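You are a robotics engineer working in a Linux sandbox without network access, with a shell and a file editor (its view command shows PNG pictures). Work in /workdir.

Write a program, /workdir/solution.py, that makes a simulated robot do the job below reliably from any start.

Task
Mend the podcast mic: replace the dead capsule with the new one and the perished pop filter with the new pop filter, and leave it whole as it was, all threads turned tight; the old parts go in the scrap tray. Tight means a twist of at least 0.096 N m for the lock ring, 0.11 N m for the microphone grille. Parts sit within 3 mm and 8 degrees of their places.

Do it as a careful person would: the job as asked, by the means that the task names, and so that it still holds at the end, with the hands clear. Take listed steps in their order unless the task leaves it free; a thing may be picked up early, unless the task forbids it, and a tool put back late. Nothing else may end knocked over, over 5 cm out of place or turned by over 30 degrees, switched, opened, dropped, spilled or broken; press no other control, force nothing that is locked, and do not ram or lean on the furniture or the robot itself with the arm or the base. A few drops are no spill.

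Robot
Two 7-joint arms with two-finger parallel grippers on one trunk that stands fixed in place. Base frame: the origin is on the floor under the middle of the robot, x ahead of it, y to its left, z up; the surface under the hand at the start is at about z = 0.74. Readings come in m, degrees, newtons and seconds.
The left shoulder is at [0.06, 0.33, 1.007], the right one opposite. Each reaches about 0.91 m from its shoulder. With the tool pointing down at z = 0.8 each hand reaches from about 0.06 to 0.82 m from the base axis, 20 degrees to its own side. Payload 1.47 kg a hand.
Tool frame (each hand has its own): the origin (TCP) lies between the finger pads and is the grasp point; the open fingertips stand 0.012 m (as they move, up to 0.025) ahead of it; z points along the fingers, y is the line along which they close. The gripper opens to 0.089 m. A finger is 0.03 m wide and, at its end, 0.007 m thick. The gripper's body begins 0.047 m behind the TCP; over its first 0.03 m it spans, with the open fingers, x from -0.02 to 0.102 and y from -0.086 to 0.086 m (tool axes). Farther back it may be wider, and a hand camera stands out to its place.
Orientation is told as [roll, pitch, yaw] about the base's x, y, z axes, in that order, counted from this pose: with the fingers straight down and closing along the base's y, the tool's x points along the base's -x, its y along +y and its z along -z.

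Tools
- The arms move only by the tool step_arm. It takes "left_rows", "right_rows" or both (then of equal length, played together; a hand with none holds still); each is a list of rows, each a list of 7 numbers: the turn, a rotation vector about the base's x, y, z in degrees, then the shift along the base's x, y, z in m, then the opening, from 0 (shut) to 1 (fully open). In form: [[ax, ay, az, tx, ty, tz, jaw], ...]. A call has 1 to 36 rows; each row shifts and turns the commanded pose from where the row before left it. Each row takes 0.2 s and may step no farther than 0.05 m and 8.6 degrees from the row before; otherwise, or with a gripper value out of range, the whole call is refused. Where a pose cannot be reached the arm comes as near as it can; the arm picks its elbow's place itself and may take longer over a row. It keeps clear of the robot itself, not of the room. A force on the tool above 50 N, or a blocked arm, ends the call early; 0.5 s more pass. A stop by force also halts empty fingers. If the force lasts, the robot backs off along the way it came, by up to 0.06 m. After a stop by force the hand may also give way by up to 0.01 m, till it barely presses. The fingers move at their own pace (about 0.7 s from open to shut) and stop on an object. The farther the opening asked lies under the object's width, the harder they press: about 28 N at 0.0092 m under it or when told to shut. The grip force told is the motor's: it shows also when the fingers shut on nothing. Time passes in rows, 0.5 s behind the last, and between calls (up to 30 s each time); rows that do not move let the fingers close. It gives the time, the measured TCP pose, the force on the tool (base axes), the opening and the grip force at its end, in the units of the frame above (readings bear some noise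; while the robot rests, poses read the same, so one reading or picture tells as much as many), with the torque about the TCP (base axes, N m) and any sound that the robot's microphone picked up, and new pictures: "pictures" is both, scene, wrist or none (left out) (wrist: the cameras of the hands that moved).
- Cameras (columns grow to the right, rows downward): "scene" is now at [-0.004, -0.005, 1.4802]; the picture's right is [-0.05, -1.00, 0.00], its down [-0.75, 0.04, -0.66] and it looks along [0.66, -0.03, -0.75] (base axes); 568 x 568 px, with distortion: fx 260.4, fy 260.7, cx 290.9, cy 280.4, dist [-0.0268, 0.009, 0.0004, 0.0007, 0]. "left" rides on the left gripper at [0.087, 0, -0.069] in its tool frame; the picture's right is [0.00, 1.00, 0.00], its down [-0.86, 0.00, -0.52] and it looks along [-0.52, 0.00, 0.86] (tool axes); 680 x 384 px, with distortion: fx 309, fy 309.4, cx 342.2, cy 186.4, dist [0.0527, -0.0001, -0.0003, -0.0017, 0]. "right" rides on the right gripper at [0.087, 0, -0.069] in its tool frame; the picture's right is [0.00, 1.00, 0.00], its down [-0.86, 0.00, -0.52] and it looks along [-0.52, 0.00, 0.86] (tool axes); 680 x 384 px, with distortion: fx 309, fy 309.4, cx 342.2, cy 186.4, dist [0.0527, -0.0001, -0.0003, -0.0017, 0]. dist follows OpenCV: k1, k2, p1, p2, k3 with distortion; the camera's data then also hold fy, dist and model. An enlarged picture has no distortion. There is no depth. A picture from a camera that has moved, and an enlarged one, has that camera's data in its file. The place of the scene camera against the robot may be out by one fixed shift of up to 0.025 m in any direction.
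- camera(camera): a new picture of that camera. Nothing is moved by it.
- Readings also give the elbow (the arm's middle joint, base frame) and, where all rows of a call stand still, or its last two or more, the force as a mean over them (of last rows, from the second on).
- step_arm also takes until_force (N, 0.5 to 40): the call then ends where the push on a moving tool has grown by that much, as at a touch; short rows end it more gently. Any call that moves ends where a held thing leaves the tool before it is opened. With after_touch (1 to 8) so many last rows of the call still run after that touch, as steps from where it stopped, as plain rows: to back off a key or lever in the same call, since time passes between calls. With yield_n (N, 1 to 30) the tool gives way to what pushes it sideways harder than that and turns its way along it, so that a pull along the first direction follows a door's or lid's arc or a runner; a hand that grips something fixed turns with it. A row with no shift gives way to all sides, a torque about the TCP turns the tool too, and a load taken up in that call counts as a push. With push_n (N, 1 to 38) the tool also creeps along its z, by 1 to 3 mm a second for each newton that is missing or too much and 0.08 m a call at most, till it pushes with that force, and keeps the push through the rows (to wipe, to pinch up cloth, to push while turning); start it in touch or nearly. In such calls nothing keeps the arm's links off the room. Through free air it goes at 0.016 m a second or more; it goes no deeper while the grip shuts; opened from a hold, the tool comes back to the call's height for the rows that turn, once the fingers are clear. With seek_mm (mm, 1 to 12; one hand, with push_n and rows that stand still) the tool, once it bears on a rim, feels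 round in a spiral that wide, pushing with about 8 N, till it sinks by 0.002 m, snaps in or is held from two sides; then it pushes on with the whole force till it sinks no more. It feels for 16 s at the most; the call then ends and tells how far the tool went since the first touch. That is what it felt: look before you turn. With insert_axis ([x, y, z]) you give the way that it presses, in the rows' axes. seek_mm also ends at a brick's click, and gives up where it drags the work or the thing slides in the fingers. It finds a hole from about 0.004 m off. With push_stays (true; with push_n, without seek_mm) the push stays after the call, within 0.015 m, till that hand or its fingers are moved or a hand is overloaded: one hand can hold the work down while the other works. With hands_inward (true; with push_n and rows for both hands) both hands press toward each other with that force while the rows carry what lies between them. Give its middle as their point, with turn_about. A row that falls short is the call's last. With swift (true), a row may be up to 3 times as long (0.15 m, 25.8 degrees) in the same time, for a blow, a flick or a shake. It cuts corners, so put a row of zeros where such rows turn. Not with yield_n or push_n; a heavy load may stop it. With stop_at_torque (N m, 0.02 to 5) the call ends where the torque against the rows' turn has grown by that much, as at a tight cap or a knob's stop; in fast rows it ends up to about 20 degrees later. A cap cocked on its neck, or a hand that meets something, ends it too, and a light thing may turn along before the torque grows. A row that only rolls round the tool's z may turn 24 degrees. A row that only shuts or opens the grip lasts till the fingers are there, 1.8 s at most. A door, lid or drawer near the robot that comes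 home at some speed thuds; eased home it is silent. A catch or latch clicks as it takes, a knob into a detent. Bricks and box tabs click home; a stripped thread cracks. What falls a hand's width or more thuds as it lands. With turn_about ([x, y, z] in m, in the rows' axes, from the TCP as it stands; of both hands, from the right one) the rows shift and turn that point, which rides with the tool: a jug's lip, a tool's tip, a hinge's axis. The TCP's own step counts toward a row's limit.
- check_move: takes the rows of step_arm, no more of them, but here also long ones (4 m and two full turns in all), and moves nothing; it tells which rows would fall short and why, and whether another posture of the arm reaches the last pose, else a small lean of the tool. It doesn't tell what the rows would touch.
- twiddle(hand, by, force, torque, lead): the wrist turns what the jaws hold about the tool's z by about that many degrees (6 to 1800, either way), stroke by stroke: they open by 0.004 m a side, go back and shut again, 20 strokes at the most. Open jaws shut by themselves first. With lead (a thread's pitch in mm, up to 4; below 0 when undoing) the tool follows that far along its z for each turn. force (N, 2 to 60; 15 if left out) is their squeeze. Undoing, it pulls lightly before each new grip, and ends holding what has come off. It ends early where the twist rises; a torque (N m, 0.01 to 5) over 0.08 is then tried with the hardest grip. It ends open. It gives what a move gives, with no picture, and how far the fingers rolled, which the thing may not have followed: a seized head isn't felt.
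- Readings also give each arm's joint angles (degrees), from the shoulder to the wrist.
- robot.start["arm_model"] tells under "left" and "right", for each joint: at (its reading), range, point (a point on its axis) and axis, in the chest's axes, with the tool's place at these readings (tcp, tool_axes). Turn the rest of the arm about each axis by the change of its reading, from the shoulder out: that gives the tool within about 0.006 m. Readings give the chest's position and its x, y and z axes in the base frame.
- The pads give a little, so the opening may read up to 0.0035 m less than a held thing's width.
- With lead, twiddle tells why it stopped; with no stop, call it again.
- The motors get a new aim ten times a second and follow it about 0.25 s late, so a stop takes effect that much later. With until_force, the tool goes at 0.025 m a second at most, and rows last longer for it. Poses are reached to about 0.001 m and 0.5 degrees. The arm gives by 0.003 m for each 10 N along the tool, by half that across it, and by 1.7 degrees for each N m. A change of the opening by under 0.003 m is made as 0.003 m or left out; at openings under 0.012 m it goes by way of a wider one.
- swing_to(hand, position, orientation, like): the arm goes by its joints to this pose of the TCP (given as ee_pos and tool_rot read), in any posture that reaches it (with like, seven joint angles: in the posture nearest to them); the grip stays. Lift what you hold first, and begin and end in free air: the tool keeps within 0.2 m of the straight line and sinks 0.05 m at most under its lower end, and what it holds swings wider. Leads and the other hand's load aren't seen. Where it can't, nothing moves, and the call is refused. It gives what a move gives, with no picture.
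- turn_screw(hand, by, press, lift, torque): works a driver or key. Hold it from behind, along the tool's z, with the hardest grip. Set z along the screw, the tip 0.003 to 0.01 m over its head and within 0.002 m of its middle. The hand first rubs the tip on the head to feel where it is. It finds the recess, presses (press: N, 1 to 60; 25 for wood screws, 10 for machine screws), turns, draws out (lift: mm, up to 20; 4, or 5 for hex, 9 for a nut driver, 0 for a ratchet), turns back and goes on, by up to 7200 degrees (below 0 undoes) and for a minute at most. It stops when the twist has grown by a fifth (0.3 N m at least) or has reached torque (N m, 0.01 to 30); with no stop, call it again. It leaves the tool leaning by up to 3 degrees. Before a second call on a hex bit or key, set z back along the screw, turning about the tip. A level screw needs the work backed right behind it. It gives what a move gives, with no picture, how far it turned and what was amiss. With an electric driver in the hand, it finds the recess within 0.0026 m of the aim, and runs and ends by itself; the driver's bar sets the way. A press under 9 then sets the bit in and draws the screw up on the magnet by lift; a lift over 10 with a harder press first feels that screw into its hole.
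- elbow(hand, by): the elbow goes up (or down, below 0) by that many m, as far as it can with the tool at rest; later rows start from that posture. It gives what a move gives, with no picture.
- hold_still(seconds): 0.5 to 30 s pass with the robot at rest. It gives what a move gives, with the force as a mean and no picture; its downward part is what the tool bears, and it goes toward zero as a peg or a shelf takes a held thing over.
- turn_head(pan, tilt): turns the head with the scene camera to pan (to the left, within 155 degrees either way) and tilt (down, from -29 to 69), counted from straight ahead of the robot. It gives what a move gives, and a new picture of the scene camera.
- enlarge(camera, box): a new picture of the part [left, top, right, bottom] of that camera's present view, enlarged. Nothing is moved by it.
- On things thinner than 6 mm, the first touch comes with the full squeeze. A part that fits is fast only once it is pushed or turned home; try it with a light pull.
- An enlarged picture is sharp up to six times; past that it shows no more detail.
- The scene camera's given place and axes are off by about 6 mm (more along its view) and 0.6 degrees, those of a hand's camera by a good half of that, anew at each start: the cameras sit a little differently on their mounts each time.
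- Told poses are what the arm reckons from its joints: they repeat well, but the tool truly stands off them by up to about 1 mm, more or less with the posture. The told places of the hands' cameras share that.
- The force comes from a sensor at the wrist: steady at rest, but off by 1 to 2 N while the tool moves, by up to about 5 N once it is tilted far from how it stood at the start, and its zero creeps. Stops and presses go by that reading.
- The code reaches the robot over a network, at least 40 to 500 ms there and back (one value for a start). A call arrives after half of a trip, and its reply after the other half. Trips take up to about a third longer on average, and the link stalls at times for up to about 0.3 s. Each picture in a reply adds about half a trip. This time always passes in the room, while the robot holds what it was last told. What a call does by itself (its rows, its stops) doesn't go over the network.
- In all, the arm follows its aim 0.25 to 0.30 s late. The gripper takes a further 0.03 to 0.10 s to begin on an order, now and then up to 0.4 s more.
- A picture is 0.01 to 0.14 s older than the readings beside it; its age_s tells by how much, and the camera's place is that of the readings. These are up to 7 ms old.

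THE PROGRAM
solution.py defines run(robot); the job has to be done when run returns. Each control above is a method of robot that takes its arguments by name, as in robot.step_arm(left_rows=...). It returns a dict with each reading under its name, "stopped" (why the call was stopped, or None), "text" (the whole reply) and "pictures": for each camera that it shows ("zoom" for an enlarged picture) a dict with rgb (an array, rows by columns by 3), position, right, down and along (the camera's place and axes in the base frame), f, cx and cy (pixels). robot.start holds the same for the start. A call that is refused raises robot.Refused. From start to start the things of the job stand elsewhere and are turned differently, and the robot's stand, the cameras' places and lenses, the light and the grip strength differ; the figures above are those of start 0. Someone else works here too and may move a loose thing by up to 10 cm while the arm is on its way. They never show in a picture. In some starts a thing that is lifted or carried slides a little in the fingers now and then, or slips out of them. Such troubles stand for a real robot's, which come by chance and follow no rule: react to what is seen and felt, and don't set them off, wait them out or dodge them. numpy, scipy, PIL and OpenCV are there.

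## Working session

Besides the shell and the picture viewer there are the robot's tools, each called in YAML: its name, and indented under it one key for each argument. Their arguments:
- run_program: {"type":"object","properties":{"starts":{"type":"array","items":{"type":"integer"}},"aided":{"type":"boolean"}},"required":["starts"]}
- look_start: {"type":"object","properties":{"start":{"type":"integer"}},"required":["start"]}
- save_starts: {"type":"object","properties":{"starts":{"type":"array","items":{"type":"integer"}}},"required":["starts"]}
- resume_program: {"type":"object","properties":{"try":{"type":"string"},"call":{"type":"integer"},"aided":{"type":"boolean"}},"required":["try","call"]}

Start 0 reads:
t: 0.0
left_ee_pos: [0.435, 0.158, 1.0271]
left_tool_rot: [0.0, 0.1, 0.0]
left_ft_force: [-0.1, 0.0, 0.0]
left_moment: [0.01, -0.01, 0.0]
left_finger_gap: 0.0889
left_gripper_force: 0.1
left_joint angles: [39.8, -13.1, -13.7, 120.4, -3.2, 72.4, -152.6]
left_elbow: [0.0551, 0.35, 1.304]
right_ee_pos: [0.3631, -0.1472, 1.126]
right_tool_rot: [0.0, 0.0, 0.0]
right_ft_force: [-0.1, -0.1, -0.2]
right_moment: [0.01, -0.01, 0.0]
right_finger_gap: 0.0889
right_gripper_force: 0.0
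right_joint angles: [63.9, -25.8, -24.2, 113.0, -10.3, 90.7, -138.2]
right_elbow: [0.0419, -0.4147, 1.2921]
chest position: [-0.0, -0.0001, 1.007]
chest axes: [[1.0, 0.0, 0.0], [0.0, 1.0, 0.0], [0.0, 0.0, 1.0]]
head pan, tilt: [-2.9, 49.0]
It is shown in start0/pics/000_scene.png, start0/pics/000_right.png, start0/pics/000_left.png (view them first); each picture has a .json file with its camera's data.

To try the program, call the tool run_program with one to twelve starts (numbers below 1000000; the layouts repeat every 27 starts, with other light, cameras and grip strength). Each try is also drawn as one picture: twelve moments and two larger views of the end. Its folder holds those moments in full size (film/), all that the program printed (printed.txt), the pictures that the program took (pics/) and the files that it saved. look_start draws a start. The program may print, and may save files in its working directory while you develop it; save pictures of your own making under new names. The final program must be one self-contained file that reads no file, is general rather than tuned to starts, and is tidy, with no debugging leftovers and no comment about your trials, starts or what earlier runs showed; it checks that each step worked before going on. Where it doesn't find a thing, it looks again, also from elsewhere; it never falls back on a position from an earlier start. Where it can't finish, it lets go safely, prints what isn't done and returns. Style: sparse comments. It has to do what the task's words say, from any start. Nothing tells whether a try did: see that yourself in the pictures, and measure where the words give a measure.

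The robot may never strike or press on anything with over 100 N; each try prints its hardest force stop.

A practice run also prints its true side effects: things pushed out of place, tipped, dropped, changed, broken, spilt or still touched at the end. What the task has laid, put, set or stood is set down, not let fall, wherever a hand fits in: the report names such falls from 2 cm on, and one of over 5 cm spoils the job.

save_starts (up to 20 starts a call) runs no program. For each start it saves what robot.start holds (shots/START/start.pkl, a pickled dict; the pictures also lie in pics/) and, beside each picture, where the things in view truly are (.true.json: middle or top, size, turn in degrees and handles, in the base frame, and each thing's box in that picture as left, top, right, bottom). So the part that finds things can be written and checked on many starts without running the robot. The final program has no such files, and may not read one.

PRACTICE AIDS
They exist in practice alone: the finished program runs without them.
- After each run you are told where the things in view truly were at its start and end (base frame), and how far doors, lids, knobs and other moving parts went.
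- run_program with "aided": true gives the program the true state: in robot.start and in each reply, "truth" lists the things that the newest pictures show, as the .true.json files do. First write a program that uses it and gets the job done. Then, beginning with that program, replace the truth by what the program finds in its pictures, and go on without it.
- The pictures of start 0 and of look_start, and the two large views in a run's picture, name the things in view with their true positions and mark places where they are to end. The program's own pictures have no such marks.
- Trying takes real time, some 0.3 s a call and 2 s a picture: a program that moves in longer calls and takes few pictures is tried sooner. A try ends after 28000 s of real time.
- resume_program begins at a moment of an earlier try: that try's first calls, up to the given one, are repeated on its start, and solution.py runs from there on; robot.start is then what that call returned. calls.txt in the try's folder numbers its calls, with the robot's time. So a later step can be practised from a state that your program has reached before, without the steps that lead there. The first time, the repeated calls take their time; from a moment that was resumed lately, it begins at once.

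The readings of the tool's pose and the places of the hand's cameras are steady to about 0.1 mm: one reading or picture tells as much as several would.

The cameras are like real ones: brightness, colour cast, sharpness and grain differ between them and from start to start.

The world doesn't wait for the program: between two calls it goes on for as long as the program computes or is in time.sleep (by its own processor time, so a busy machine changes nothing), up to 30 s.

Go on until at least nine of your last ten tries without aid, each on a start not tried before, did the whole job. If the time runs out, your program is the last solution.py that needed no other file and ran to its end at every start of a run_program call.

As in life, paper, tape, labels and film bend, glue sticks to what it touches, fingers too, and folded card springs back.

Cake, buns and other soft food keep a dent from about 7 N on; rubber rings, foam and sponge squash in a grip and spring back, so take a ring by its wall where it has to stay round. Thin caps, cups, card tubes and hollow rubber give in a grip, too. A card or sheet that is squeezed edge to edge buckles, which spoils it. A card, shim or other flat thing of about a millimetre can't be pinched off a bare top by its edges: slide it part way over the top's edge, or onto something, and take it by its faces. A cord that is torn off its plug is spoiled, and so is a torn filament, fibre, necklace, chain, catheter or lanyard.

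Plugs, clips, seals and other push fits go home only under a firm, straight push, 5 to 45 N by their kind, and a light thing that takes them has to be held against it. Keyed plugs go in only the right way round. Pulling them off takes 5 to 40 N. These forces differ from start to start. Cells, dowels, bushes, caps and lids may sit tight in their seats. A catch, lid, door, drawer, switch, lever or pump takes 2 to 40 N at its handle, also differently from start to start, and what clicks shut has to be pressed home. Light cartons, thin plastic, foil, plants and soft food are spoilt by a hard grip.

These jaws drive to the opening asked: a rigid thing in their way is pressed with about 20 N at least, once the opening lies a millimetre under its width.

```bash
cd /workdir; ls -laR . | head -50; cat start0/pics/*.json; nproc; python3 -V; pip list 2>/dev/null
```

```text
.:
total 16
drwxr-xr-x  4 agent agent 4096 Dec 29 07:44 .
drwxr-xr-x 22 root  root  4096 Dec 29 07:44 ..
drwxr-xr-x  2 agent agent 4096 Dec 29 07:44 pics
drwxr-xr-x  3 agent agent 4096 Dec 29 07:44 start0

./pics:
total 8
drwxr-xr-x 2 agent agent 4096 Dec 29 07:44 .
drwxr-xr-x 4 agent agent 4096 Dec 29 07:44 ..

./start0:
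total 12
drwxr-xr-x 3 agent agent 4096 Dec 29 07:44 .
drwxr-xr-x 4 agent agent 4096 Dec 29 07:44 ..
drwxr-xr-x 2 agent agent 4096 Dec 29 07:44 pics

./start0/pics:
total 1028
drwxr-xr-x 2 agent agent   4096 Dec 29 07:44 .
drwxr-xr-x 3 agent agent   4096 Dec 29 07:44 ..
-rw-r--r-- 1 agent agent    275 Jan  1  1970 000_left.json
-rw-r--r-- 1 agent agent 289211 Jan  1  1970 000_left.png
-rw-r--r-- 1 agent agent    277 Jan  1  1970 000_right.json
-rw-r--r-- 1 agent agent 295139 Jan  1  1970 000_right.png
-rw-r--r-- 1 agent agent    275 Jan  1  1970 000_scene.json
-rw-r--r-- 1 agent agent 440673 Jan  1  1970 000_scene.png
{"position": [0.3484, 0.1576, 1.0968], "right": [-0.0009, 1.0, 0.0018], "down": [0.8565, -0.0001, 0.5162], "along": [0.5162, 0.002, -0.8565], "f": 309.0, "cx": 342.2, "cy": 186.4, "fy": 309.4, "dist": [0.0527, -0.0001, -0.0003, -0.0017, 0], "model": "radial", "age_s": 0.036}{"position": [0.2766, -0.1462, 1.1965], "right": [-0.0003, 1.0, 0.0023], "down": [0.8557, -0.0008, 0.5175], "along": [0.5175, 0.0021, -0.8557], "f": 309.0, "cx": 342.2, "cy": 186.4, "fy": 309.4, "dist": [0.0527, -0.0001, -0.0003, -0.0017, 0], "model": "radial", "age_s": 0.038}{"position": [-0.004, -0.005, 1.4802], "right": [-0.0512, -0.9987, 0.0], "down": [-0.7538, 0.0386, -0.656], "along": [0.6551, -0.0336, -0.7548], "f": 260.4, "cx": 290.9, "cy": 280.4, "fy": 260.7, "dist": [-0.0268, 0.009, 0.0004, 0.0007, 0], "model": "radial", "age_s": 0.019}2
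Python 3.13.15
```

View /workdir/start0/pics/000_scene.png

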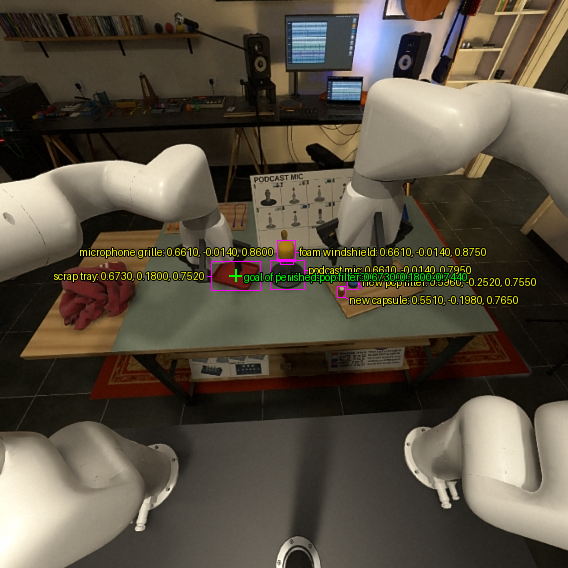

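View /workdir/start0/pics/000_right.png

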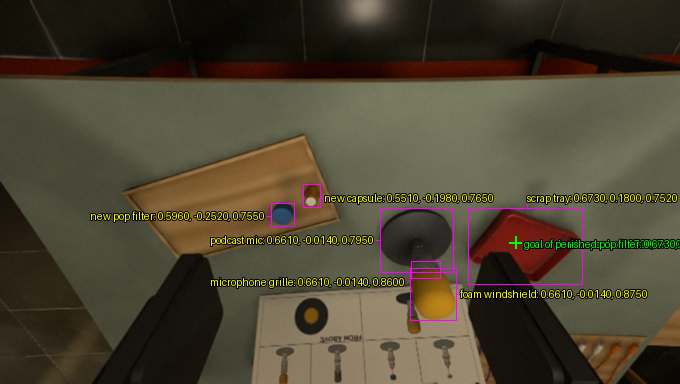

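View /workdir/start0/pics/000_left.png

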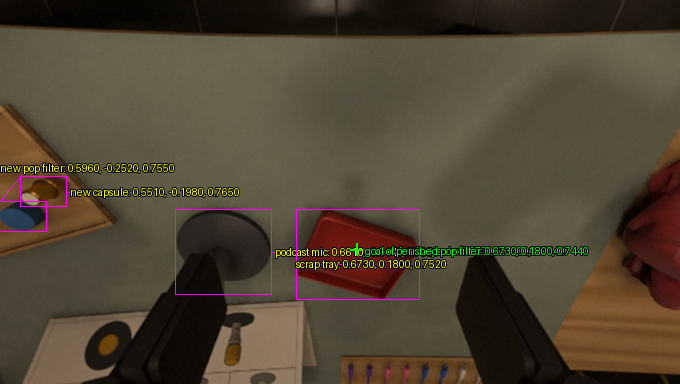

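save_starts:
  starts: [0,1,2,3,4,5,6,7,8,9,10,11,12,13,14,15,16,17,18,19]

```text
shots/0: start.pkl, pics/000_scene.true.json, pics/000_right.true.json, pics/000_left.true.json
shots/1: start.pkl, pics/000_scene.true.json, pics/000_right.true.json, pics/000_left.true.json
shots/2: start.pkl, pics/000_scene.true.json, pics/000_right.true.json, pics/000_left.true.json
shots/3: start.pkl, pics/000_scene.true.json, pics/000_right.true.json, pics/000_left.true.json
shots/4: start.pkl, pics/000_scene.true.json, pics/000_right.true.json, pics/000_left.true.json
shots/5: start.pkl, pics/000_scene.true.json, pics/000_right.true.json, pics/000_left.true.json
shots/6: start.pkl, pics/000_scene.true.json, pics/000_right.true.json, pics/000_left.true.json
shots/7: start.pkl, pics/000_scene.true.json, pics/000_right.true.json, pics/000_left.true.json
shots/8: start.pkl, pics/000_scene.true.json, pics/000_right.true.json, pics/000_left.true.json
shots/9: start.pkl, pics/000_scene.true.json, pics/000_right.true.json, pics/000_left.true.json
shots/10: start.pkl, pics/000_scene.true.json, pics/000_right.true.json, pics/000_left.true.json
shots/11: start.pkl, pics/000_scene.true.json, pics/000_right.true.json, pics/000_left.true.json
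shots/12: start.pkl, pics/000_scene.true.json, pics/000_right.true.json, pics/000_left.true.json
shots/13: start.pkl, pics/000_scene.true.json, pics/000_right.true.json, pics/000_left.true.json
shots/14: start.pkl, pics/000_scene.true.json, pics/000_right.true.json, pics/000_left.true.json
shots/15: start.pkl, pics/000_scene.true.json, pics/000_right.true.json, pics/000_left.true.json
shots/16: start.pkl, pics/000_scene.true.json, pics/000_right.true.json, pics/000_left.true.json
shots/17: start.pkl, pics/000_scene.true.json, pics/000_right.true.json, pics/000_left.true.json
shots/18: start.pkl, pics/000_scene.true.json, pics/000_right.true.json, pics/000_left.true.json
shots/19: start.pkl, pics/000_scene.true.json, pics/000_right.true.json, pics/000_left.true.json
```

```bash
cd /workdir; ls -R shots | head -40; cat shots/0/pics/*scene*.true.json; python3 -c "
import pickle
d=pickle.load(open('shots/0/start.pkl','rb'))
for k,v in d.items():
    if k=='pictures':
        for c,p in v.items(): print(c,{a:(b if a!='rgb' else b.shape) for a,b in p.items()})
    else: print(k,v)
"
```

```text
shots:
0
1
10
11
12
13
14
15
16
17
18
19
2
3
4
5
6
7
8
9

shots/0:
pics
start.pkl

shots/0/pics:
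000_left.json
000_left.png
000_left.true.json
000_right.json
000_right.png
000_right.true.json
000_scene.json
000_scene.png
000_scene.true.json

shots/1:
pics
start.pkl
{"time_s": 0.0, "things": [{"name": "podcast mic", "centre": [0.661, -0.014, 0.795], "size": [0.132, 0.132, 0.11], "yaw": -71.0, "tilt": 0, "foot_top_z": [0.74, 0.85], "box": [270, 260, 304, 289]}, {"name": "new capsule", "centre": [0.551, -0.198, 0.765], "size": [0.028, 0.028, 0.038], "yaw": 117.0, "tilt": 0, "foot_top_z": [0.746, 0.784], "box": [337, 286, 345, 297]}, {"name": "new pop filter", "centre": [0.596, -0.252, 0.755], "size": [0.036, 0.036, 0.018], "yaw": 33.0, "tilt": 0, "foot_top_z": [0.746, 0.764], "box": [347, 278, 358, 289]}, {"name": "foam windshield", "centre": [0.661, -0.014, 0.875], "size": [0.058, 0.056, 0.057], "yaw": -71.0, "tilt": 0, "foot_top_z": [0.846, 0.903], "box": [277, 240, 295, 261]}, {"name": "microphone grille", "centre": [0.661, -0.014, 0.86], "size": [0.047, 0.047, 0.067], "yaw": -71.0, "tilt": 0, "foot_top_z": [0.826, 0.893], "box": [280, 259, 293, 264]}, {"name": "scrap", "top": [0.673, 0.18, 0.744], "size": [0.144, 0.114], "yaw": -112.0}, {"name": "scrap tray", "centre": [0.673, 0.18, 0.752], "size": [0.15, 0.12, 0.025], "yaw": -112.0, "tilt": 0, "foot_top_z": [0.74, 0.765], "box": [211, 261, 260, 290]}]}stopped None
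text t: 0.0
left_ee_pos: [0.435, 0.158, 1.0271]
left_tool_rot: [0.0, 0.1, 0.0]
left_ft_force: [-0.1, 0.0, 0.0]
left_moment: [0.01, -0.01, 0.0]
left_finger_gap: 0.0889
left_gripper_force: 0.1
left_joint angles: [39.8, -13.1, -13.7, 120.4, -3.2, 72.4, -152.6]
left_elbow: [0.0551, 0.35, 1.304]
right_ee_pos: [0.3631, -0.1472, 1.126]
right_tool_rot: [0.0, 0.0, 0.0]
right_ft_force: [-0.1, -0.1, -0.2]
right_moment: [0.01, -0.01, 0.0]
right_finger_gap: 0.0889
right_gripper_force: 0.0
right_joint angles: [63.9, -25.8, -24.2, 113.0, -10.3, 90.7, -138.2]
right_elbow: [0.0419, -0.4147, 1.2921]
chest position: [-0.0, -0.0001, 1.007]
chest axes: [[1.0, 0.0, 0.0], [0.0, 1.0, 0.0], [0.0, 0.0, 1.0]]
head pan, tilt: [-2.9, 49.0]
t 0.0
left_ee_pos [0.435, 0.158, 1.0271]
left_tool_rot [0.0, 0.1, 0.0]
left_ft_force [-0.1, 0.0, 0.0]
left_moment [0.01, -0.01, 0.0]
left_finger_gap 0.0889
left_gripper_force 0.1
left_joint angles [39.8, -13.1, -13.7, 120.4, -3.2, 72.4, -152.6]
left_elbow [0.0551, 0.35, 1.304]
right_ee_pos [0.3631, -0.1472, 1.126]
right_tool_rot [0.0, 0.0, 0.0]
right_ft_force [-0.1, -0.1, -0.2]
right_moment [0.01, -0.01, 0.0]
right_finger_gap 0.0889
right_gripper_force 0.0
right_joint angles [63.9, -25.8, -24.2, 113.0, -10.3, 90.7, -138.2]
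right_elbow [0.0419, -0.4147, 1.2921]
chest position [-0.0, -0.0001, 1.007]
chest axes [[1.0, 0.0, 0.0], [0.0, 1.0, 0.0], [0.0, 0.0, 1.0]]
head pan, tilt [-2.9, 49.0]
scene {'position': array([-0.004 , -0.005 ,  1.4802]), 'right': array([-0.0512, -0.9987,  0.    ]), 'down': array([-0.7538,  0.0386, -0.656 ]), 'along': array([ 0.6551, -0.0336, -0.7548]), 'f': 260.4, 'cx': 290.9, 'cy': 280.4, 'fy': 260.7, 'dist': array([-0.0268,  0.009 ,  0.0004,  0.0007,  0.    ]), 'model': 'radial', 'age_s': 0.019, 'rgb': (568, 568, 3)}
right {'position': array([ 0.2766, -0.1462,  1.1965]), 'right': array([-3.0e-04,  1.0e+00,  2.3e-03]), 'down': array([ 8.557e-01, -8.000e-04,  5.175e-01]), 'along': array([ 0.5175,  0.0021, -0.8557]), 'f': 309.0, 'cx': 342.2, 'cy': 186.4, 'fy': 309.4, 'dist': array([ 0.0527, -0.0001, -0.0003, -0.0017,  0.    ]), 'model': 'radial', 'age_s': 0.038, 'rgb': (384, 680, 3)}
left {'position': array([0.3484, 0.1576, 1.0968]), 'right': array([-9.0e-04,  1.0e+00,  1.8e-03]), 'down': array([ 8.565e-01, -1.000e-04,  5.162e-01]), 'along': array([ 0.5162,  0.002 , -0.8565]), 'f': 309.0, 'cx': 342.2, 'cy': 186.4, 'fy': 309.4, 'dist': array([ 0.0527, -0.0001, -0.0003, -0.0017,  0.    ]), 'model': 'radial', 'age_s': 0.036, 'rgb': (384, 680, 3)}
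arm_model {'left': {'at': [39.77, -13.07, -13.68, 120.38, -3.19, 72.41, -152.6], 'range': [[-175.0, 175.0], [-116.0, 118.0], [-175.0, 175.0], [-3.0, 181.0], [-175.0, 175.0], [-95.0, 178.0], [-175.0, 175.0]], 'point': [[0.06, 0.33, 0.0], [0.06, 0.33, 0.0], [0.0091, 0.3724, 0.2854], [0.0552, 0.3502, 0.2969], [0.3678, 0.193, 0.2669], [0.3678, 0.193, 0.2669], [0.4351, 0.158, 0.1698]], 'axis': [[0.0, 0.0, -1.0], [0.6398, 0.7686, 0.0], [0.1738, -0.1447, -0.9741], [0.4446, 0.8942, -0.0535], [-0.846, 0.4387, 0.3031], [0.4603, 0.8878, -0.0004], [0.001, 0.0, 1.0]], 'slides': [False, False, False, False, False, False, False], 'tcp': [0.435, 0.158, 0.02], 'tool_axes': [[-1.0, 0.0, 0.001], [0.0, 1.0, 0.0], [-0.001, 0.0, -1.0]]}, 'right': {'at': [63.89, -25.76, -24.16, 112.96, -10.25, 90.75, -138.24], 'range': [[-175.0, 175.0], [-116.0, 118.0], [-175.0, 175.0], [-3.0, 181.0], [-175.0, 175.0], [-95.0, 178.0], [-175.0, 175.0]], 'point': [[0.06, -0.33, 0.0], [0.06, -0.33, 0.0], [0.0039, -0.4444, 0.2639], [0.0422, -0.4151, 0.2847], [0.3061, -0.198, 0.3657], [0.3061, -0.198, 0.3657], [0.3629, -0.1474, 0.2687]], 'axis': [[0.0, 0.0, 1.0], [-0.8979, 0.4402, 0.0], [-0.1913, -0.3903, 0.9006], [-0.657, 0.7326, 0.1779], [0.746, 0.6658, 0.0138], [-0.6658, 0.7461, -0.0001], [0.0006, 0.0004, -1.0]], 'slides': [False, False, False, False, False, False, False], 'tcp': [0.363, -0.1473, 0.1189], 'tool_axes': [[-1.0, 0.0003, -0.0006], [0.0003, 1.0, 0.0004], [0.0006, 0.0004, -1.0]]}}
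```

```bash
cd /workdir; python3 -c "
import json
for s in range(20):
    th={}
    for c in ['scene','left','right']:
        for t in json.load(open(f'shots/{s}/pics/000_{c}.true.json'))['things']:
            th[t['name']]=t
    print(s)
    for n,t in th.items():
        if n!='scrap': print('   ',n,t.get('centre'),t['size'],t['yaw'],t.get('foot_top_z'))
"
```

```text
0
    podcast mic [0.661, -0.014, 0.795] [0.132, 0.132, 0.11] -71.0 [0.74, 0.85]
    new capsule [0.551, -0.198, 0.765] [0.028, 0.028, 0.038] 117.0 [0.746, 0.784]
    new pop filter [0.596, -0.252, 0.755] [0.036, 0.036, 0.018] 33.0 [0.746, 0.764]
    foam windshield [0.661, -0.014, 0.875] [0.058, 0.056, 0.057] -71.0 [0.846, 0.903]
    microphone grille [0.661, -0.014, 0.86] [0.047, 0.047, 0.067] -71.0 [0.826, 0.893]
    scrap tray [0.673, 0.18, 0.752] [0.15, 0.12, 0.025] -112.0 [0.74, 0.765]
1
    podcast mic [0.619, 0.098, 0.795] [0.132, 0.132, 0.11] -51.0 [0.74, 0.85]
    new capsule [0.586, -0.088, 0.765] [0.028, 0.028, 0.038] -32.0 [0.746, 0.784]
    new pop filter [0.535, -0.211, 0.755] [0.036, 0.036, 0.018] 72.0 [0.746, 0.764]
    foam windshield [0.619, 0.098, 0.875] [0.058, 0.056, 0.057] -51.0 [0.846, 0.903]
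    microphone grille [0.619, 0.098, 0.86] [0.047, 0.047, 0.067] -51.0 [0.826, 0.893]
    spares board [0.559, -0.231, 0.745] [0.32, 0.17, 0.011] -89.0 [0.74, 0.751]
    scrap tray [0.531, 0.336, 0.752] [0.15, 0.12, 0.025] -70.0 [0.74, 0.765]
2
    podcast mic [0.642, 0.101, 0.795] [0.132, 0.132, 0.11] -82.0 [0.74, 0.85]
    new capsule [0.646, -0.104, 0.765] [0.028, 0.028, 0.038] -31.0 [0.746, 0.784]
    new pop filter [0.726, -0.131, 0.755] [0.036, 0.036, 0.018] -44.0 [0.746, 0.764]
    foam windshield [0.642, 0.101, 0.875] [0.058, 0.056, 0.057] -82.0 [0.846, 0.903]
    microphone grille [0.642, 0.101, 0.86] [0.047, 0.047, 0.067] -82.0 [0.826, 0.893]
    scrap tray [0.637, 0.364, 0.752] [0.15, 0.12, 0.025] -88.0 [0.74, 0.765]
3
    podcast mic [0.612, 0.037, 0.795] [0.132, 0.132, 0.11] -70.0 [0.74, 0.85]
    new capsule [0.493, -0.273, 0.765] [0.028, 0.028, 0.038] -88.0 [0.746, 0.784]
    new pop filter [0.557, -0.251, 0.755] [0.036, 0.036, 0.018] -162.0 [0.746, 0.764]
    foam windshield [0.612, 0.037, 0.875] [0.058, 0.056, 0.057] -70.0 [0.846, 0.903]
    microphone grille [0.612, 0.037, 0.86] [0.047, 0.047, 0.067] -70.0 [0.826, 0.893]
    scrap tray [0.478, 0.249, 0.752] [0.15, 0.12, 0.025] -82.0 [0.74, 0.765]
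    spares board [0.561, -0.276, 0.745] [0.32, 0.17, 0.011] -68.0 [0.74, 0.751]
    microphone leaflet [0.844, -0.093, 0.873] [0.42, 0.193, 0.265] -96.0 [0.74, 1.005]
4
    podcast mic [0.617, 0.027, 0.795] [0.132, 0.132, 0.11] -50.0 [0.74, 0.85]
    new capsule [0.57, -0.252, 0.765] [0.028, 0.028, 0.038] -18.0 [0.746, 0.784]
    new pop filter [0.658, -0.184, 0.755] [0.036, 0.036, 0.018] 150.0 [0.746, 0.764]
    foam windshield [0.617, 0.027, 0.875] [0.058, 0.056, 0.057] -50.0 [0.846, 0.903]
    microphone grille [0.617, 0.027, 0.86] [0.047, 0.047, 0.067] -50.0 [0.826, 0.893]
    scrap tray [0.613, 0.298, 0.752] [0.15, 0.12, 0.025] -123.0 [0.74, 0.765]
    spares board [0.597, -0.279, 0.745] [0.32, 0.17, 0.011] -91.0 [0.74, 0.751]
5
    podcast mic [0.494, 0.044, 0.795] [0.132, 0.132, 0.11] -131.0 [0.74, 0.85]
    new capsule [0.498, -0.336, 0.765] [0.028, 0.028, 0.038] -141.0 [0.746, 0.784]
    new pop filter [0.562, -0.25, 0.755] [0.036, 0.036, 0.018] 170.0 [0.746, 0.764]
    foam windshield [0.494, 0.044, 0.875] [0.058, 0.056, 0.057] -131.0 [0.846, 0.903]
    microphone grille [0.494, 0.044, 0.86] [0.047, 0.047, 0.067] -131.0 [0.826, 0.893]
    spares board [0.545, -0.311, 0.745] [0.32, 0.17, 0.011] -101.0 [0.74, 0.751]
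    scrap tray [0.521, 0.276, 0.752] [0.15, 0.12, 0.025] -52.0 [0.74, 0.765]
    microphone leaflet [0.836, -0.091, 0.873] [0.42, 0.193, 0.265] -86.0 [0.74, 1.005]
6
    podcast mic [0.637, 0.098, 0.795] [0.132, 0.132, 0.11] -100.0 [0.74, 0.85]
    new capsule [0.755, -0.024, 0.759] [0.028, 0.028, 0.038] 152.0 [0.74, 0.778]
    new pop filter [0.77, -0.167, 0.755] [0.036, 0.036, 0.018] -121.0 [0.746, 0.764]
    foam windshield [0.637, 0.098, 0.875] [0.058, 0.056, 0.057] -100.0 [0.846, 0.903]
    microphone grille [0.637, 0.098, 0.86] [0.047, 0.047, 0.067] -100.0 [0.826, 0.893]
    spares board [0.732, -0.195, 0.745] [0.32, 0.17, 0.011] -99.0 [0.74, 0.751]
    scrap tray [0.666, 0.359, 0.752] [0.15, 0.12, 0.025] -107.0 [0.74, 0.765]
7
    podcast mic [0.55, -0.037, 0.795] [0.132, 0.132, 0.11] -31.0 [0.74, 0.85]
    new capsule [0.541, -0.384, 0.765] [0.028, 0.028, 0.038] 51.0 [0.746, 0.784]
    new pop filter [0.63, -0.312, 0.755] [0.036, 0.036, 0.018] 66.0 [0.746, 0.764]
    foam windshield [0.55, -0.037, 0.875] [0.058, 0.056, 0.057] -31.0 [0.846, 0.903]
    microphone grille [0.55, -0.037, 0.86] [0.047, 0.047, 0.067] -31.0 [0.826, 0.893]
    scrap tray [0.563, 0.213, 0.752] [0.15, 0.12, 0.025] -69.0 [0.74, 0.765]
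    spares board [0.612, -0.35, 0.745] [0.32, 0.17, 0.011] -105.0 [0.74, 0.751]
8
    podcast mic [0.652, -0.097, 0.795] [0.132, 0.132, 0.11] -49.0 [0.74, 0.85]
    new capsule [0.708, -0.337, 0.765] [0.028, 0.028, 0.038] -143.0 [0.746, 0.784]
    new pop filter [0.643, -0.436, 0.755] [0.036, 0.036, 0.018] 148.0 [0.746, 0.764]
    foam windshield [0.652, -0.097, 0.875] [0.058, 0.056, 0.057] -49.0 [0.846, 0.903]
    microphone grille [0.652, -0.097, 0.86] [0.047, 0.047, 0.067] -49.0 [0.826, 0.893]
9
    podcast mic [0.574, -0.108, 0.795] [0.132, 0.132, 0.11] -65.0 [0.74, 0.85]
    new capsule [0.698, -0.253, 0.765] [0.028, 0.028, 0.038] -45.0 [0.746, 0.784]
    new pop filter [0.656, -0.349, 0.755] [0.036, 0.036, 0.018] -149.0 [0.746, 0.764]
    foam windshield [0.574, -0.108, 0.875] [0.058, 0.056, 0.057] -65.0 [0.846, 0.903]
    microphone grille [0.574, -0.108, 0.86] [0.047, 0.047, 0.067] -65.0 [0.826, 0.893]
    spares board [0.648, -0.383, 0.745] [0.32, 0.17, 0.011] -83.0 [0.74, 0.751]
    scrap tray [0.655, 0.189, 0.752] [0.15, 0.12, 0.025] -74.0 [0.74, 0.765]
10
    podcast mic [0.602, 0.061, 0.795] [0.132, 0.132, 0.11] -112.0 [0.74, 0.85]
    new capsule [0.723, -0.149, 0.765] [0.028, 0.028, 0.038] -113.0 [0.746, 0.784]
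    new pop filter [0.62, -0.315, 0.755] [0.036, 0.036, 0.018] -35.0 [0.746, 0.764]
    foam windshield [0.602, 0.061, 0.875] [0.058, 0.056, 0.057] -112.0 [0.846, 0.903]
    microphone grille [0.602, 0.061, 0.86] [0.047, 0.047, 0.067] -112.0 [0.826, 0.893]
    scrap tray [0.638, 0.321, 0.752] [0.15, 0.12, 0.025] -55.0 [0.74, 0.765]
    spares board [0.666, -0.272, 0.745] [0.32, 0.17, 0.011] -86.0 [0.74, 0.751]
11
    podcast mic [0.591, 0.016, 0.795] [0.132, 0.132, 0.11] -119.0 [0.74, 0.85]
    new capsule [0.608, -0.216, 0.765] [0.028, 0.028, 0.038] 121.0 [0.746, 0.784]
    new pop filter [0.549, -0.224, 0.755] [0.036, 0.036, 0.018] 132.0 [0.746, 0.764]
    foam windshield [0.591, 0.016, 0.875] [0.058, 0.056, 0.057] -119.0 [0.846, 0.903]
    microphone grille [0.591, 0.016, 0.86] [0.047, 0.047, 0.067] -119.0 [0.826, 0.893]
    scrap tray [0.642, 0.258, 0.752] [0.15, 0.12, 0.025] -115.0 [0.74, 0.765]
12
    podcast mic [0.48, -0.022, 0.795] [0.132, 0.132, 0.11] -39.0 [0.74, 0.85]
    new capsule [0.582, -0.273, 0.765] [0.028, 0.028, 0.038] -163.0 [0.746, 0.784]
    new pop filter [0.612, -0.206, 0.755] [0.036, 0.036, 0.018] -3.0 [0.746, 0.764]
    foam windshield [0.48, -0.022, 0.875] [0.058, 0.056, 0.057] -39.0 [0.846, 0.903]
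    microphone grille [0.48, -0.022, 0.86] [0.047, 0.047, 0.067] -39.0 [0.826, 0.893]
    spares board [0.577, -0.301, 0.745] [0.32, 0.17, 0.011] -85.0 [0.74, 0.751]
    scrap tray [0.557, 0.282, 0.752] [0.15, 0.12, 0.025] -71.0 [0.74, 0.765]
13
    podcast mic [0.585, -0.075, 0.795] [0.132, 0.132, 0.11] -111.0 [0.74, 0.85]
    new capsule [0.732, -0.259, 0.765] [0.028, 0.028, 0.038] -136.0 [0.746, 0.784]
    new pop filter [0.628, -0.243, 0.755] [0.036, 0.036, 0.018] -91.0 [0.746, 0.764]
    foam windshield [0.585, -0.075, 0.875] [0.058, 0.056, 0.057] -111.0 [0.846, 0.903]
    microphone grille [0.585, -0.075, 0.86] [0.047, 0.047, 0.067] -111.0 [0.826, 0.893]
14
    podcast mic [0.658, 0.016, 0.795] [0.132, 0.132, 0.11] -94.0 [0.74, 0.85]
    new capsule [0.624, -0.26, 0.765] [0.028, 0.028, 0.038] -81.0 [0.746, 0.784]
    new pop filter [0.549, -0.44, 0.755] [0.036, 0.036, 0.018] 136.0 [0.746, 0.764]
    foam windshield [0.658, 0.016, 0.875] [0.058, 0.056, 0.057] -94.0 [0.846, 0.903]
    microphone grille [0.658, 0.016, 0.86] [0.047, 0.047, 0.067] -94.0 [0.826, 0.893]
    scrap tray [0.642, 0.219, 0.752] [0.15, 0.12, 0.025] -118.0 [0.74, 0.765]
    spares board [0.582, -0.381, 0.745] [0.32, 0.17, 0.011] -93.0 [0.74, 0.751]
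15
    podcast mic [0.643, 0.018, 0.795] [0.132, 0.132, 0.11] -50.0 [0.74, 0.85]
    new capsule [0.796, -0.171, 0.759] [0.028, 0.028, 0.038] -102.0 [0.74, 0.778]
    new pop filter [0.743, -0.204, 0.755] [0.036, 0.036, 0.018] 94.0 [0.746, 0.764]
    foam windshield [0.643, 0.018, 0.875] [0.058, 0.056, 0.057] -50.0 [0.846, 0.903]
    microphone grille [0.643, 0.018, 0.86] [0.047, 0.047, 0.067] -50.0 [0.826, 0.893]
16
    podcast mic [0.525, -0.063, 0.795] [0.132, 0.132, 0.11] -129.0 [0.74, 0.85]
    new capsule [0.527, -0.282, 0.765] [0.028, 0.028, 0.038] 34.0 [0.746, 0.784]
    new pop filter [0.481, -0.398, 0.755] [0.036, 0.036, 0.018] 147.0 [0.746, 0.764]
    foam windshield [0.525, -0.063, 0.875] [0.058, 0.056, 0.057] -129.0 [0.846, 0.903]
    microphone grille [0.525, -0.063, 0.86] [0.047, 0.047, 0.067] -129.0 [0.826, 0.893]
    scrap tray [0.542, 0.228, 0.752] [0.15, 0.12, 0.025] -73.0 [0.74, 0.765]
    spares board [0.531, -0.386, 0.745] [0.32, 0.17, 0.011] -77.0 [0.74, 0.751]
17
    podcast mic [0.675, -0.074, 0.795] [0.132, 0.132, 0.11] -47.0 [0.74, 0.85]
    new capsule [0.589, -0.396, 0.765] [0.028, 0.028, 0.038] 101.0 [0.746, 0.784]
    new pop filter [0.592, -0.305, 0.755] [0.036, 0.036, 0.018] 11.0 [0.746, 0.764]
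    foam windshield [0.675, -0.074, 0.875] [0.058, 0.056, 0.057] -47.0 [0.846, 0.903]
    microphone grille [0.675, -0.074, 0.86] [0.047, 0.047, 0.067] -47.0 [0.826, 0.893]
    spares board [0.646, -0.376, 0.745] [0.32, 0.17, 0.011] -87.0 [0.74, 0.751]
    scrap tray [0.718, 0.164, 0.752] [0.15, 0.12, 0.025] -105.0 [0.74, 0.765]
18
    podcast mic [0.567, -0.109, 0.795] [0.132, 0.132, 0.11] -73.0 [0.74, 0.85]
    new capsule [0.616, -0.231, 0.759] [0.028, 0.028, 0.038] -111.0 [0.74, 0.778]
    new pop filter [0.625, -0.373, 0.755] [0.036, 0.036, 0.018] -53.0 [0.746, 0.764]
    foam windshield [0.567, -0.109, 0.875] [0.058, 0.056, 0.057] -73.0 [0.846, 0.903]
    microphone grille [0.567, -0.109, 0.86] [0.047, 0.047, 0.067] -73.0 [0.826, 0.893]
    scrap tray [0.532, 0.153, 0.752] [0.15, 0.12, 0.025] -112.0 [0.74, 0.765]
    spares board [0.611, -0.403, 0.745] [0.32, 0.17, 0.011] -87.0 [0.74, 0.751]
19
    podcast mic [0.566, 0.013, 0.795] [0.132, 0.132, 0.11] -151.0 [0.74, 0.85]
    new capsule [0.609, -0.253, 0.765] [0.028, 0.028, 0.038] 166.0 [0.746, 0.784]
    new pop filter [0.554, -0.353, 0.755] [0.036, 0.036, 0.018] -179.0 [0.746, 0.764]
    foam windshield [0.566, 0.013, 0.875] [0.058, 0.056, 0.057] -151.0 [0.846, 0.903]
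    microphone grille [0.566, 0.013, 0.86] [0.047, 0.047, 0.067] -151.0 [0.826, 0.893]
    scrap tray [0.544, 0.274, 0.752] [0.15, 0.12, 0.025] -126.0 [0.74, 0.765]
```

```bash
cd /workdir; python3 -c "
from PIL import Image
for k in range(2):
    W=Image.new('RGB',(568*4,568*3))
    for i in range(12):
        s=k*12+i
        if s<20: W.paste(Image.open(f'shots/{s}/pics/000_scene.png'),(568*(i%4),568*(i//4)))
    W.save(f'pics/sheet{k}.png')
"
```

```text
(no output)
```

View /workdir/pics/sheet0.png

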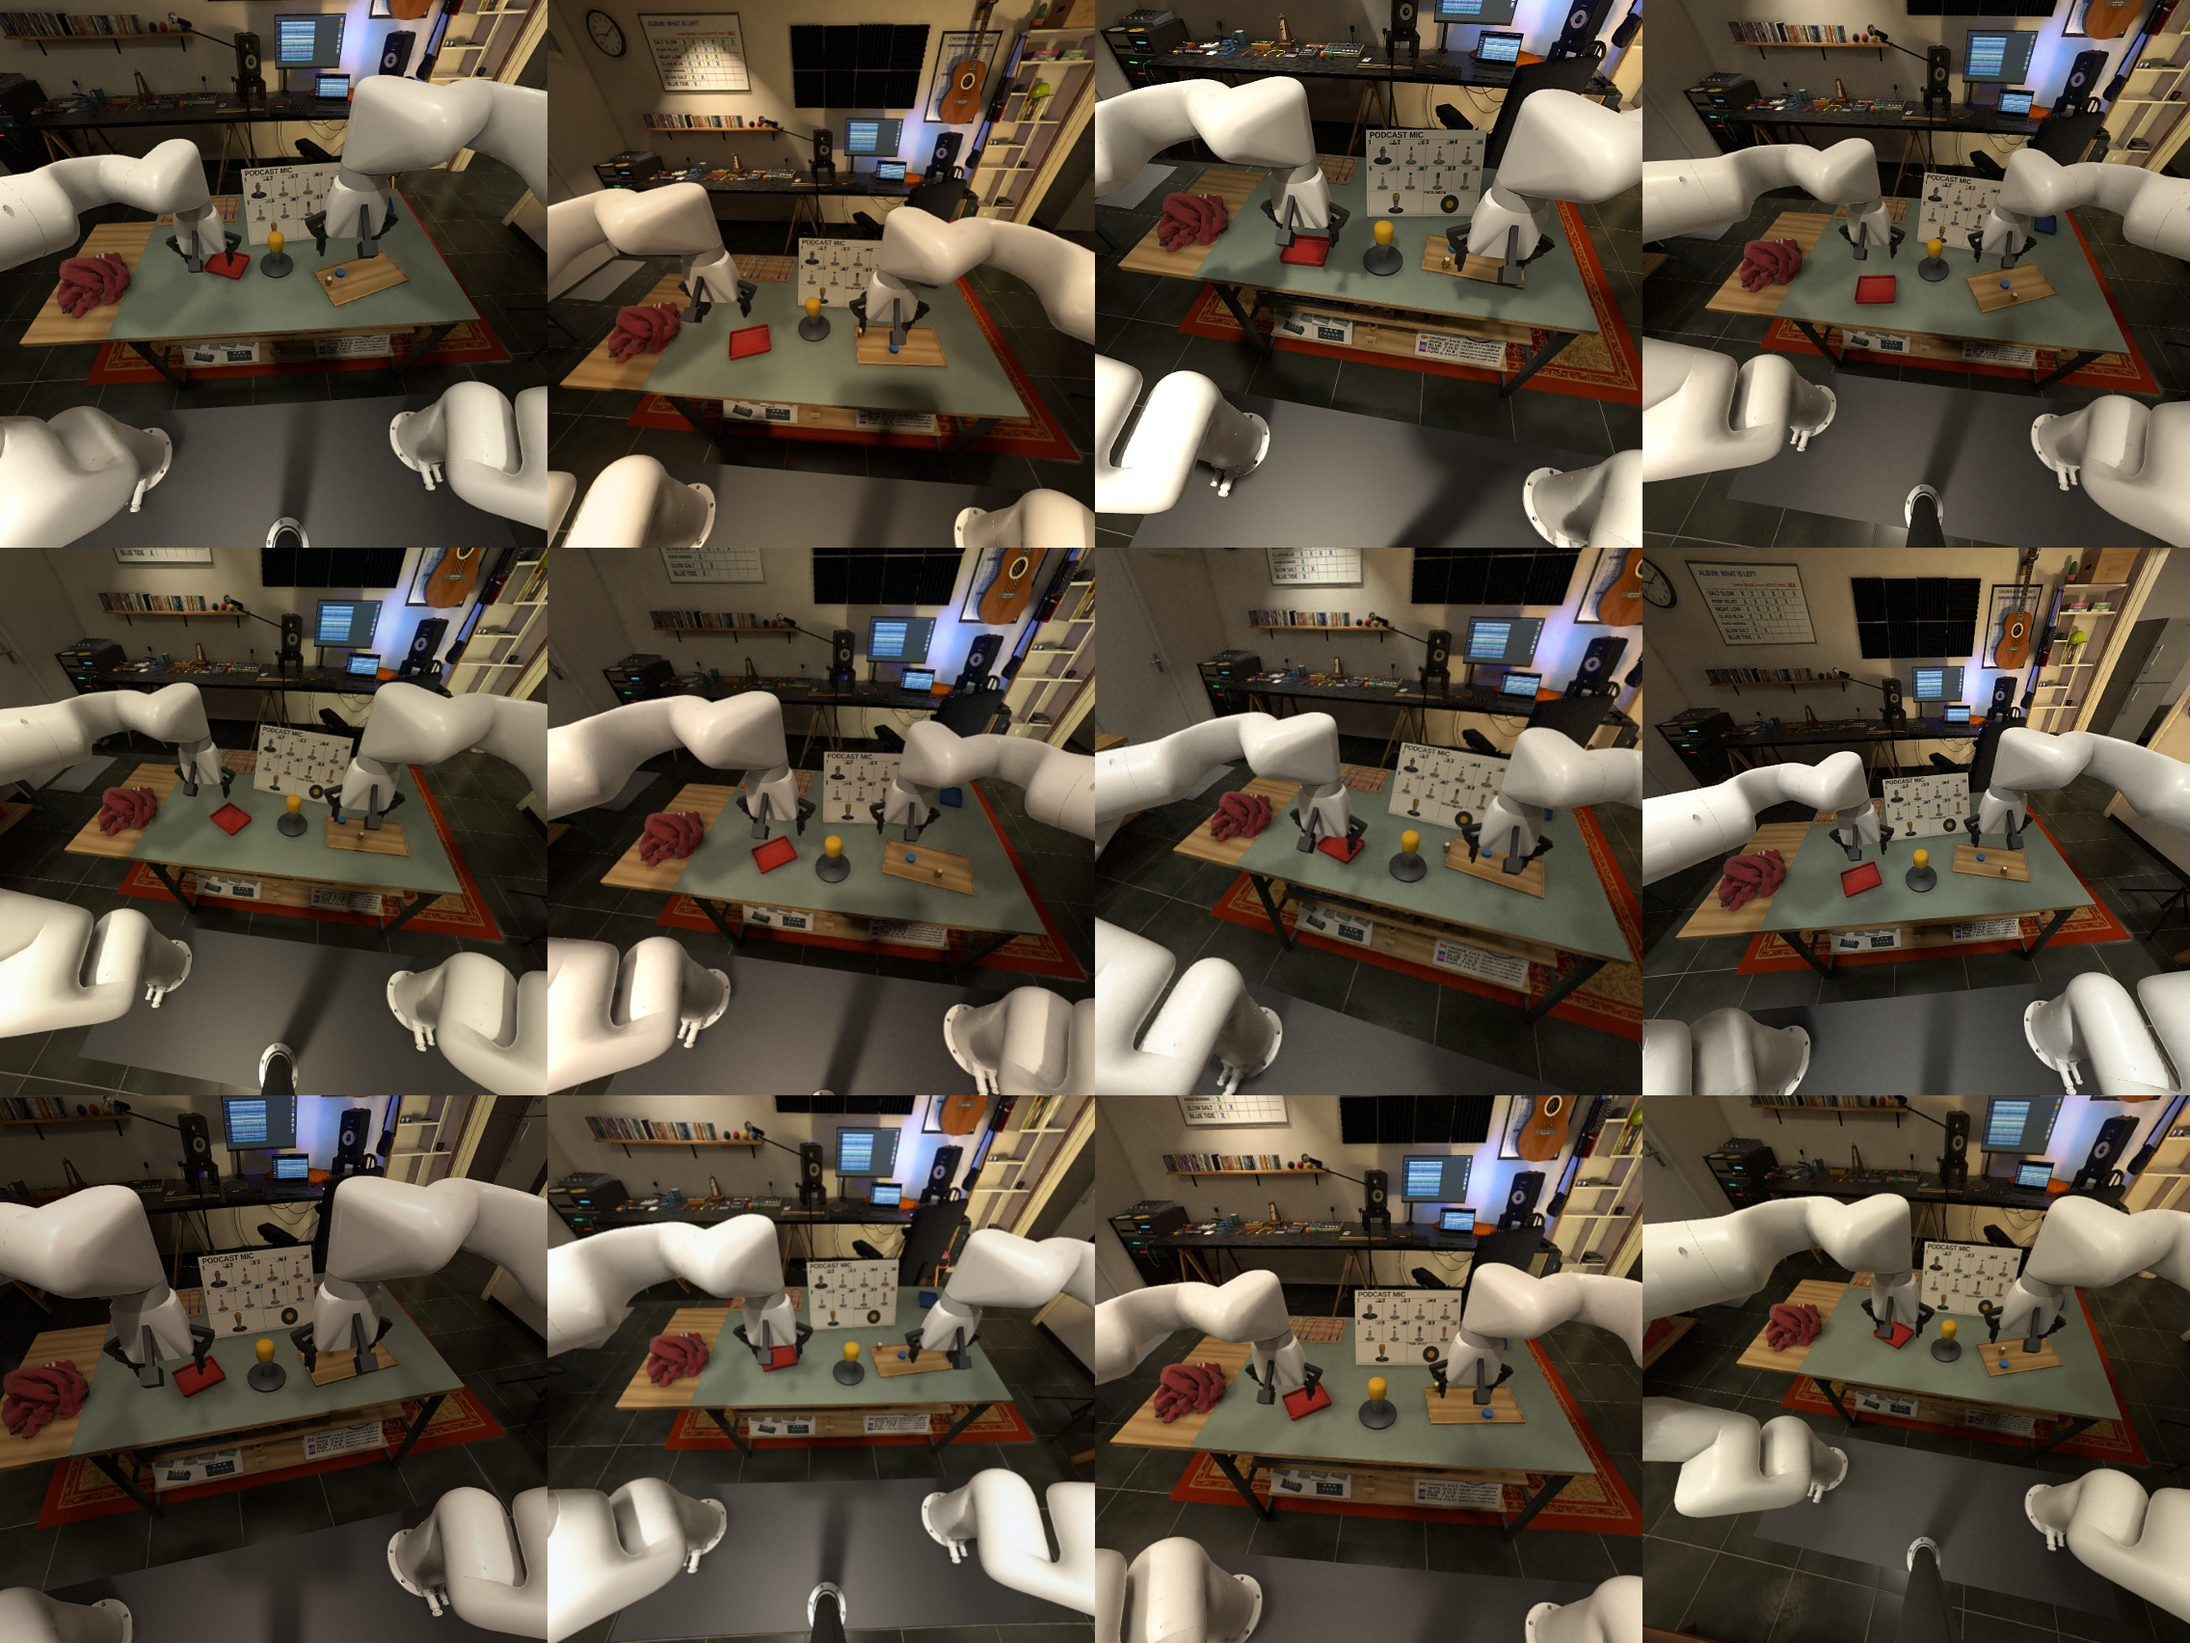

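```bash
cd /workdir; cat > solution.py <<'EOF'
import numpy as np
from PIL import Image
def run(robot):
    r=robot.step_arm(right_rows=[[0,0,0,0,-0.04,0,1]]*5,left_rows=[[0,0,0,0,0.04,0,1]]*5,pictures="scene")
    print(r['text'])
    print(r.keys())
    for b in ([270,120,400,230],[270,125,335,180],[330,125,395,180],[270,170,335,225],[330,170,395,225],[260,215,325,285],[335,225,400,290]):
        r=robot.enlarge(camera="scene",box=b)
        print(r['text'], {k:(v if k!='rgb' else v.shape) for k,v in r['pictures']['zoom'].items()})
EOF
```

```text
(no output)
```

run_program:
  starts: [2]
  aided: true

```text
start 2: the program ran to its end; ended at 3 s after 8 calls; force stops 0; side effects: none; picture: runs/002_start2/film.png
truly, at the start (base frame, m): podcast mic middle [0.642, 0.101, 0.795], turned -82.0 degrees; new capsule middle [0.646, -0.104, 0.765], turned -31.0 degrees; new pop filter middle [0.726, -0.131, 0.755], turned -44.0 degrees; foam windshield middle [0.642, 0.101, 0.875], turned -82.0 degrees; microphone grille middle [0.642, 0.101, 0.86], turned -82.0 degrees; scrap top [0.637, 0.364, 0.744], turned -88.0 degrees; scrap tray middle [0.637, 0.364, 0.752], turned -88.0 degrees
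truly, at the end (base frame, m): podcast mic middle [0.642, 0.101, 0.795], turned -82.0 degrees; new capsule middle [0.646, -0.104, 0.765], turned -31.0 degrees; new pop filter middle [0.726, -0.131, 0.755], turned -44.0 degrees; foam windshield middle [0.642, 0.101, 0.875], turned -82.0 degrees; microphone grille middle [0.642, 0.101, 0.86], turned -82.0 degrees; scrap top [0.637, 0.364, 0.744], turned -88.0 degrees; scrap tray middle [0.637, 0.364, 0.752], turned -88.0 degrees
t_joint angles', 'left_elbow', 'right_ee_pos', 'right_tool_rot', 'right_ft_force', 'right_moment', 'right_finger_gap', 'right_gripper_force', 'right_joint angles', 'right_elbow', "left joints allow a turn about the tool's z of", "right joints allow a turn about the tool's z of", 'chest position', 'chest axes', 'head pan, tilt', 'truth', 'pictures'])
4.33 times; it has an f, cx and cy of its own {'position': array([-0.0068,  0.0163,  1.4782]), 'right': array([ 0.1687, -0.9857,  0.    ]), 'down': array([-0.7569, -0.1296, -0.6405]), 'along': array([ 0.6313,  0.1081, -0.768 ]), 'f': 1329.0, 'cx': 91.2, 'cy': 743.6, 'age_s': 0.042, 'rgb': (568, 568, 3)}
8.68 times; it has an f, cx and cy of its own {'position': array([-0.0068,  0.0163,  1.4782]), 'right': array([ 0.1687, -0.9857,  0.    ]), 'down': array([-0.7569, -0.1296, -0.6405]), 'along': array([ 0.6313,  0.1081, -0.768 ]), 'f': 2663.1, 'cx': 182.9, 'cy': 1399.5, 'age_s': 0.035, 'rgb': (568, 568, 3)}
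8.64 times; it has an f, cx and cy of its own {'position': array([-0.0068,  0.0163,  1.4782]), 'right': array([ 0.1687, -0.9857,  0.    ]), 'down': array([-0.7569, -0.1296, -0.6405]), 'along': array([ 0.6313,  0.1081, -0.768 ]), 'f': 2649.5, 'cx': -338.9, 'cy': 1395.2, 'age_s': 0.041, 'rgb': (568, 568, 3)}
8.71 times; it has an f, cx and cy of its own {'position': array([-0.0068,  0.0163,  1.4782]), 'right': array([ 0.1687, -0.9857,  0.    ]), 'down': array([-0.7569, -0.1296, -0.6405]), 'along': array([ 0.6313,  0.1081, -0.768 ]), 'f': 2670.0, 'cx': 182.7, 'cy': 1007.2, 'age_s': 0.023, 'rgb': (568, 568, 3)}
8.67 times; it has an f, cx and cy of its own {'position': array([-0.0068,  0.0163,  1.4782]), 'right': array([ 0.1687, -0.9857,  0.    ]), 'down': array([-0.7569, -0.1296, -0.6405]), 'along': array([ 0.6313,  0.1081, -0.768 ]), 'f': 2659.7, 'cx': -339.5, 'cy': 1005.1, 'age_s': 0.039, 'rgb': (568, 568, 3)}
8.11 times; it has an f, cx and cy of its own {'position': array([-0.0068,  0.0163,  1.4782]), 'right': array([ 0.1687, -0.9857,  0.    ]), 'down': array([-0.7569, -0.1296, -0.6405]), 'along': array([ 0.6313,  0.1081, -0.768 ]), 'f': 2487.5, 'cx': 271.0, 'cy': 530.4, 'age_s': 0.045, 'rgb': (568, 568, 3)}
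8.68 times; it has an f, cx and cy of its own {'position': array([-0.0068,  0.0163,  1.4782]), 'right': array([ 0.1687, -0.9857,  0.    ]), 'down': array([-0.7569, -0.1296, -0.6405]), 'along': array([ 0.6313,  0.1081, -0.768 ]), 'f': 2663.1, 'cx': -382.9, 'cy': 483.7, 'age_s': 0.038, 'rgb': (568, 568, 3)}
```

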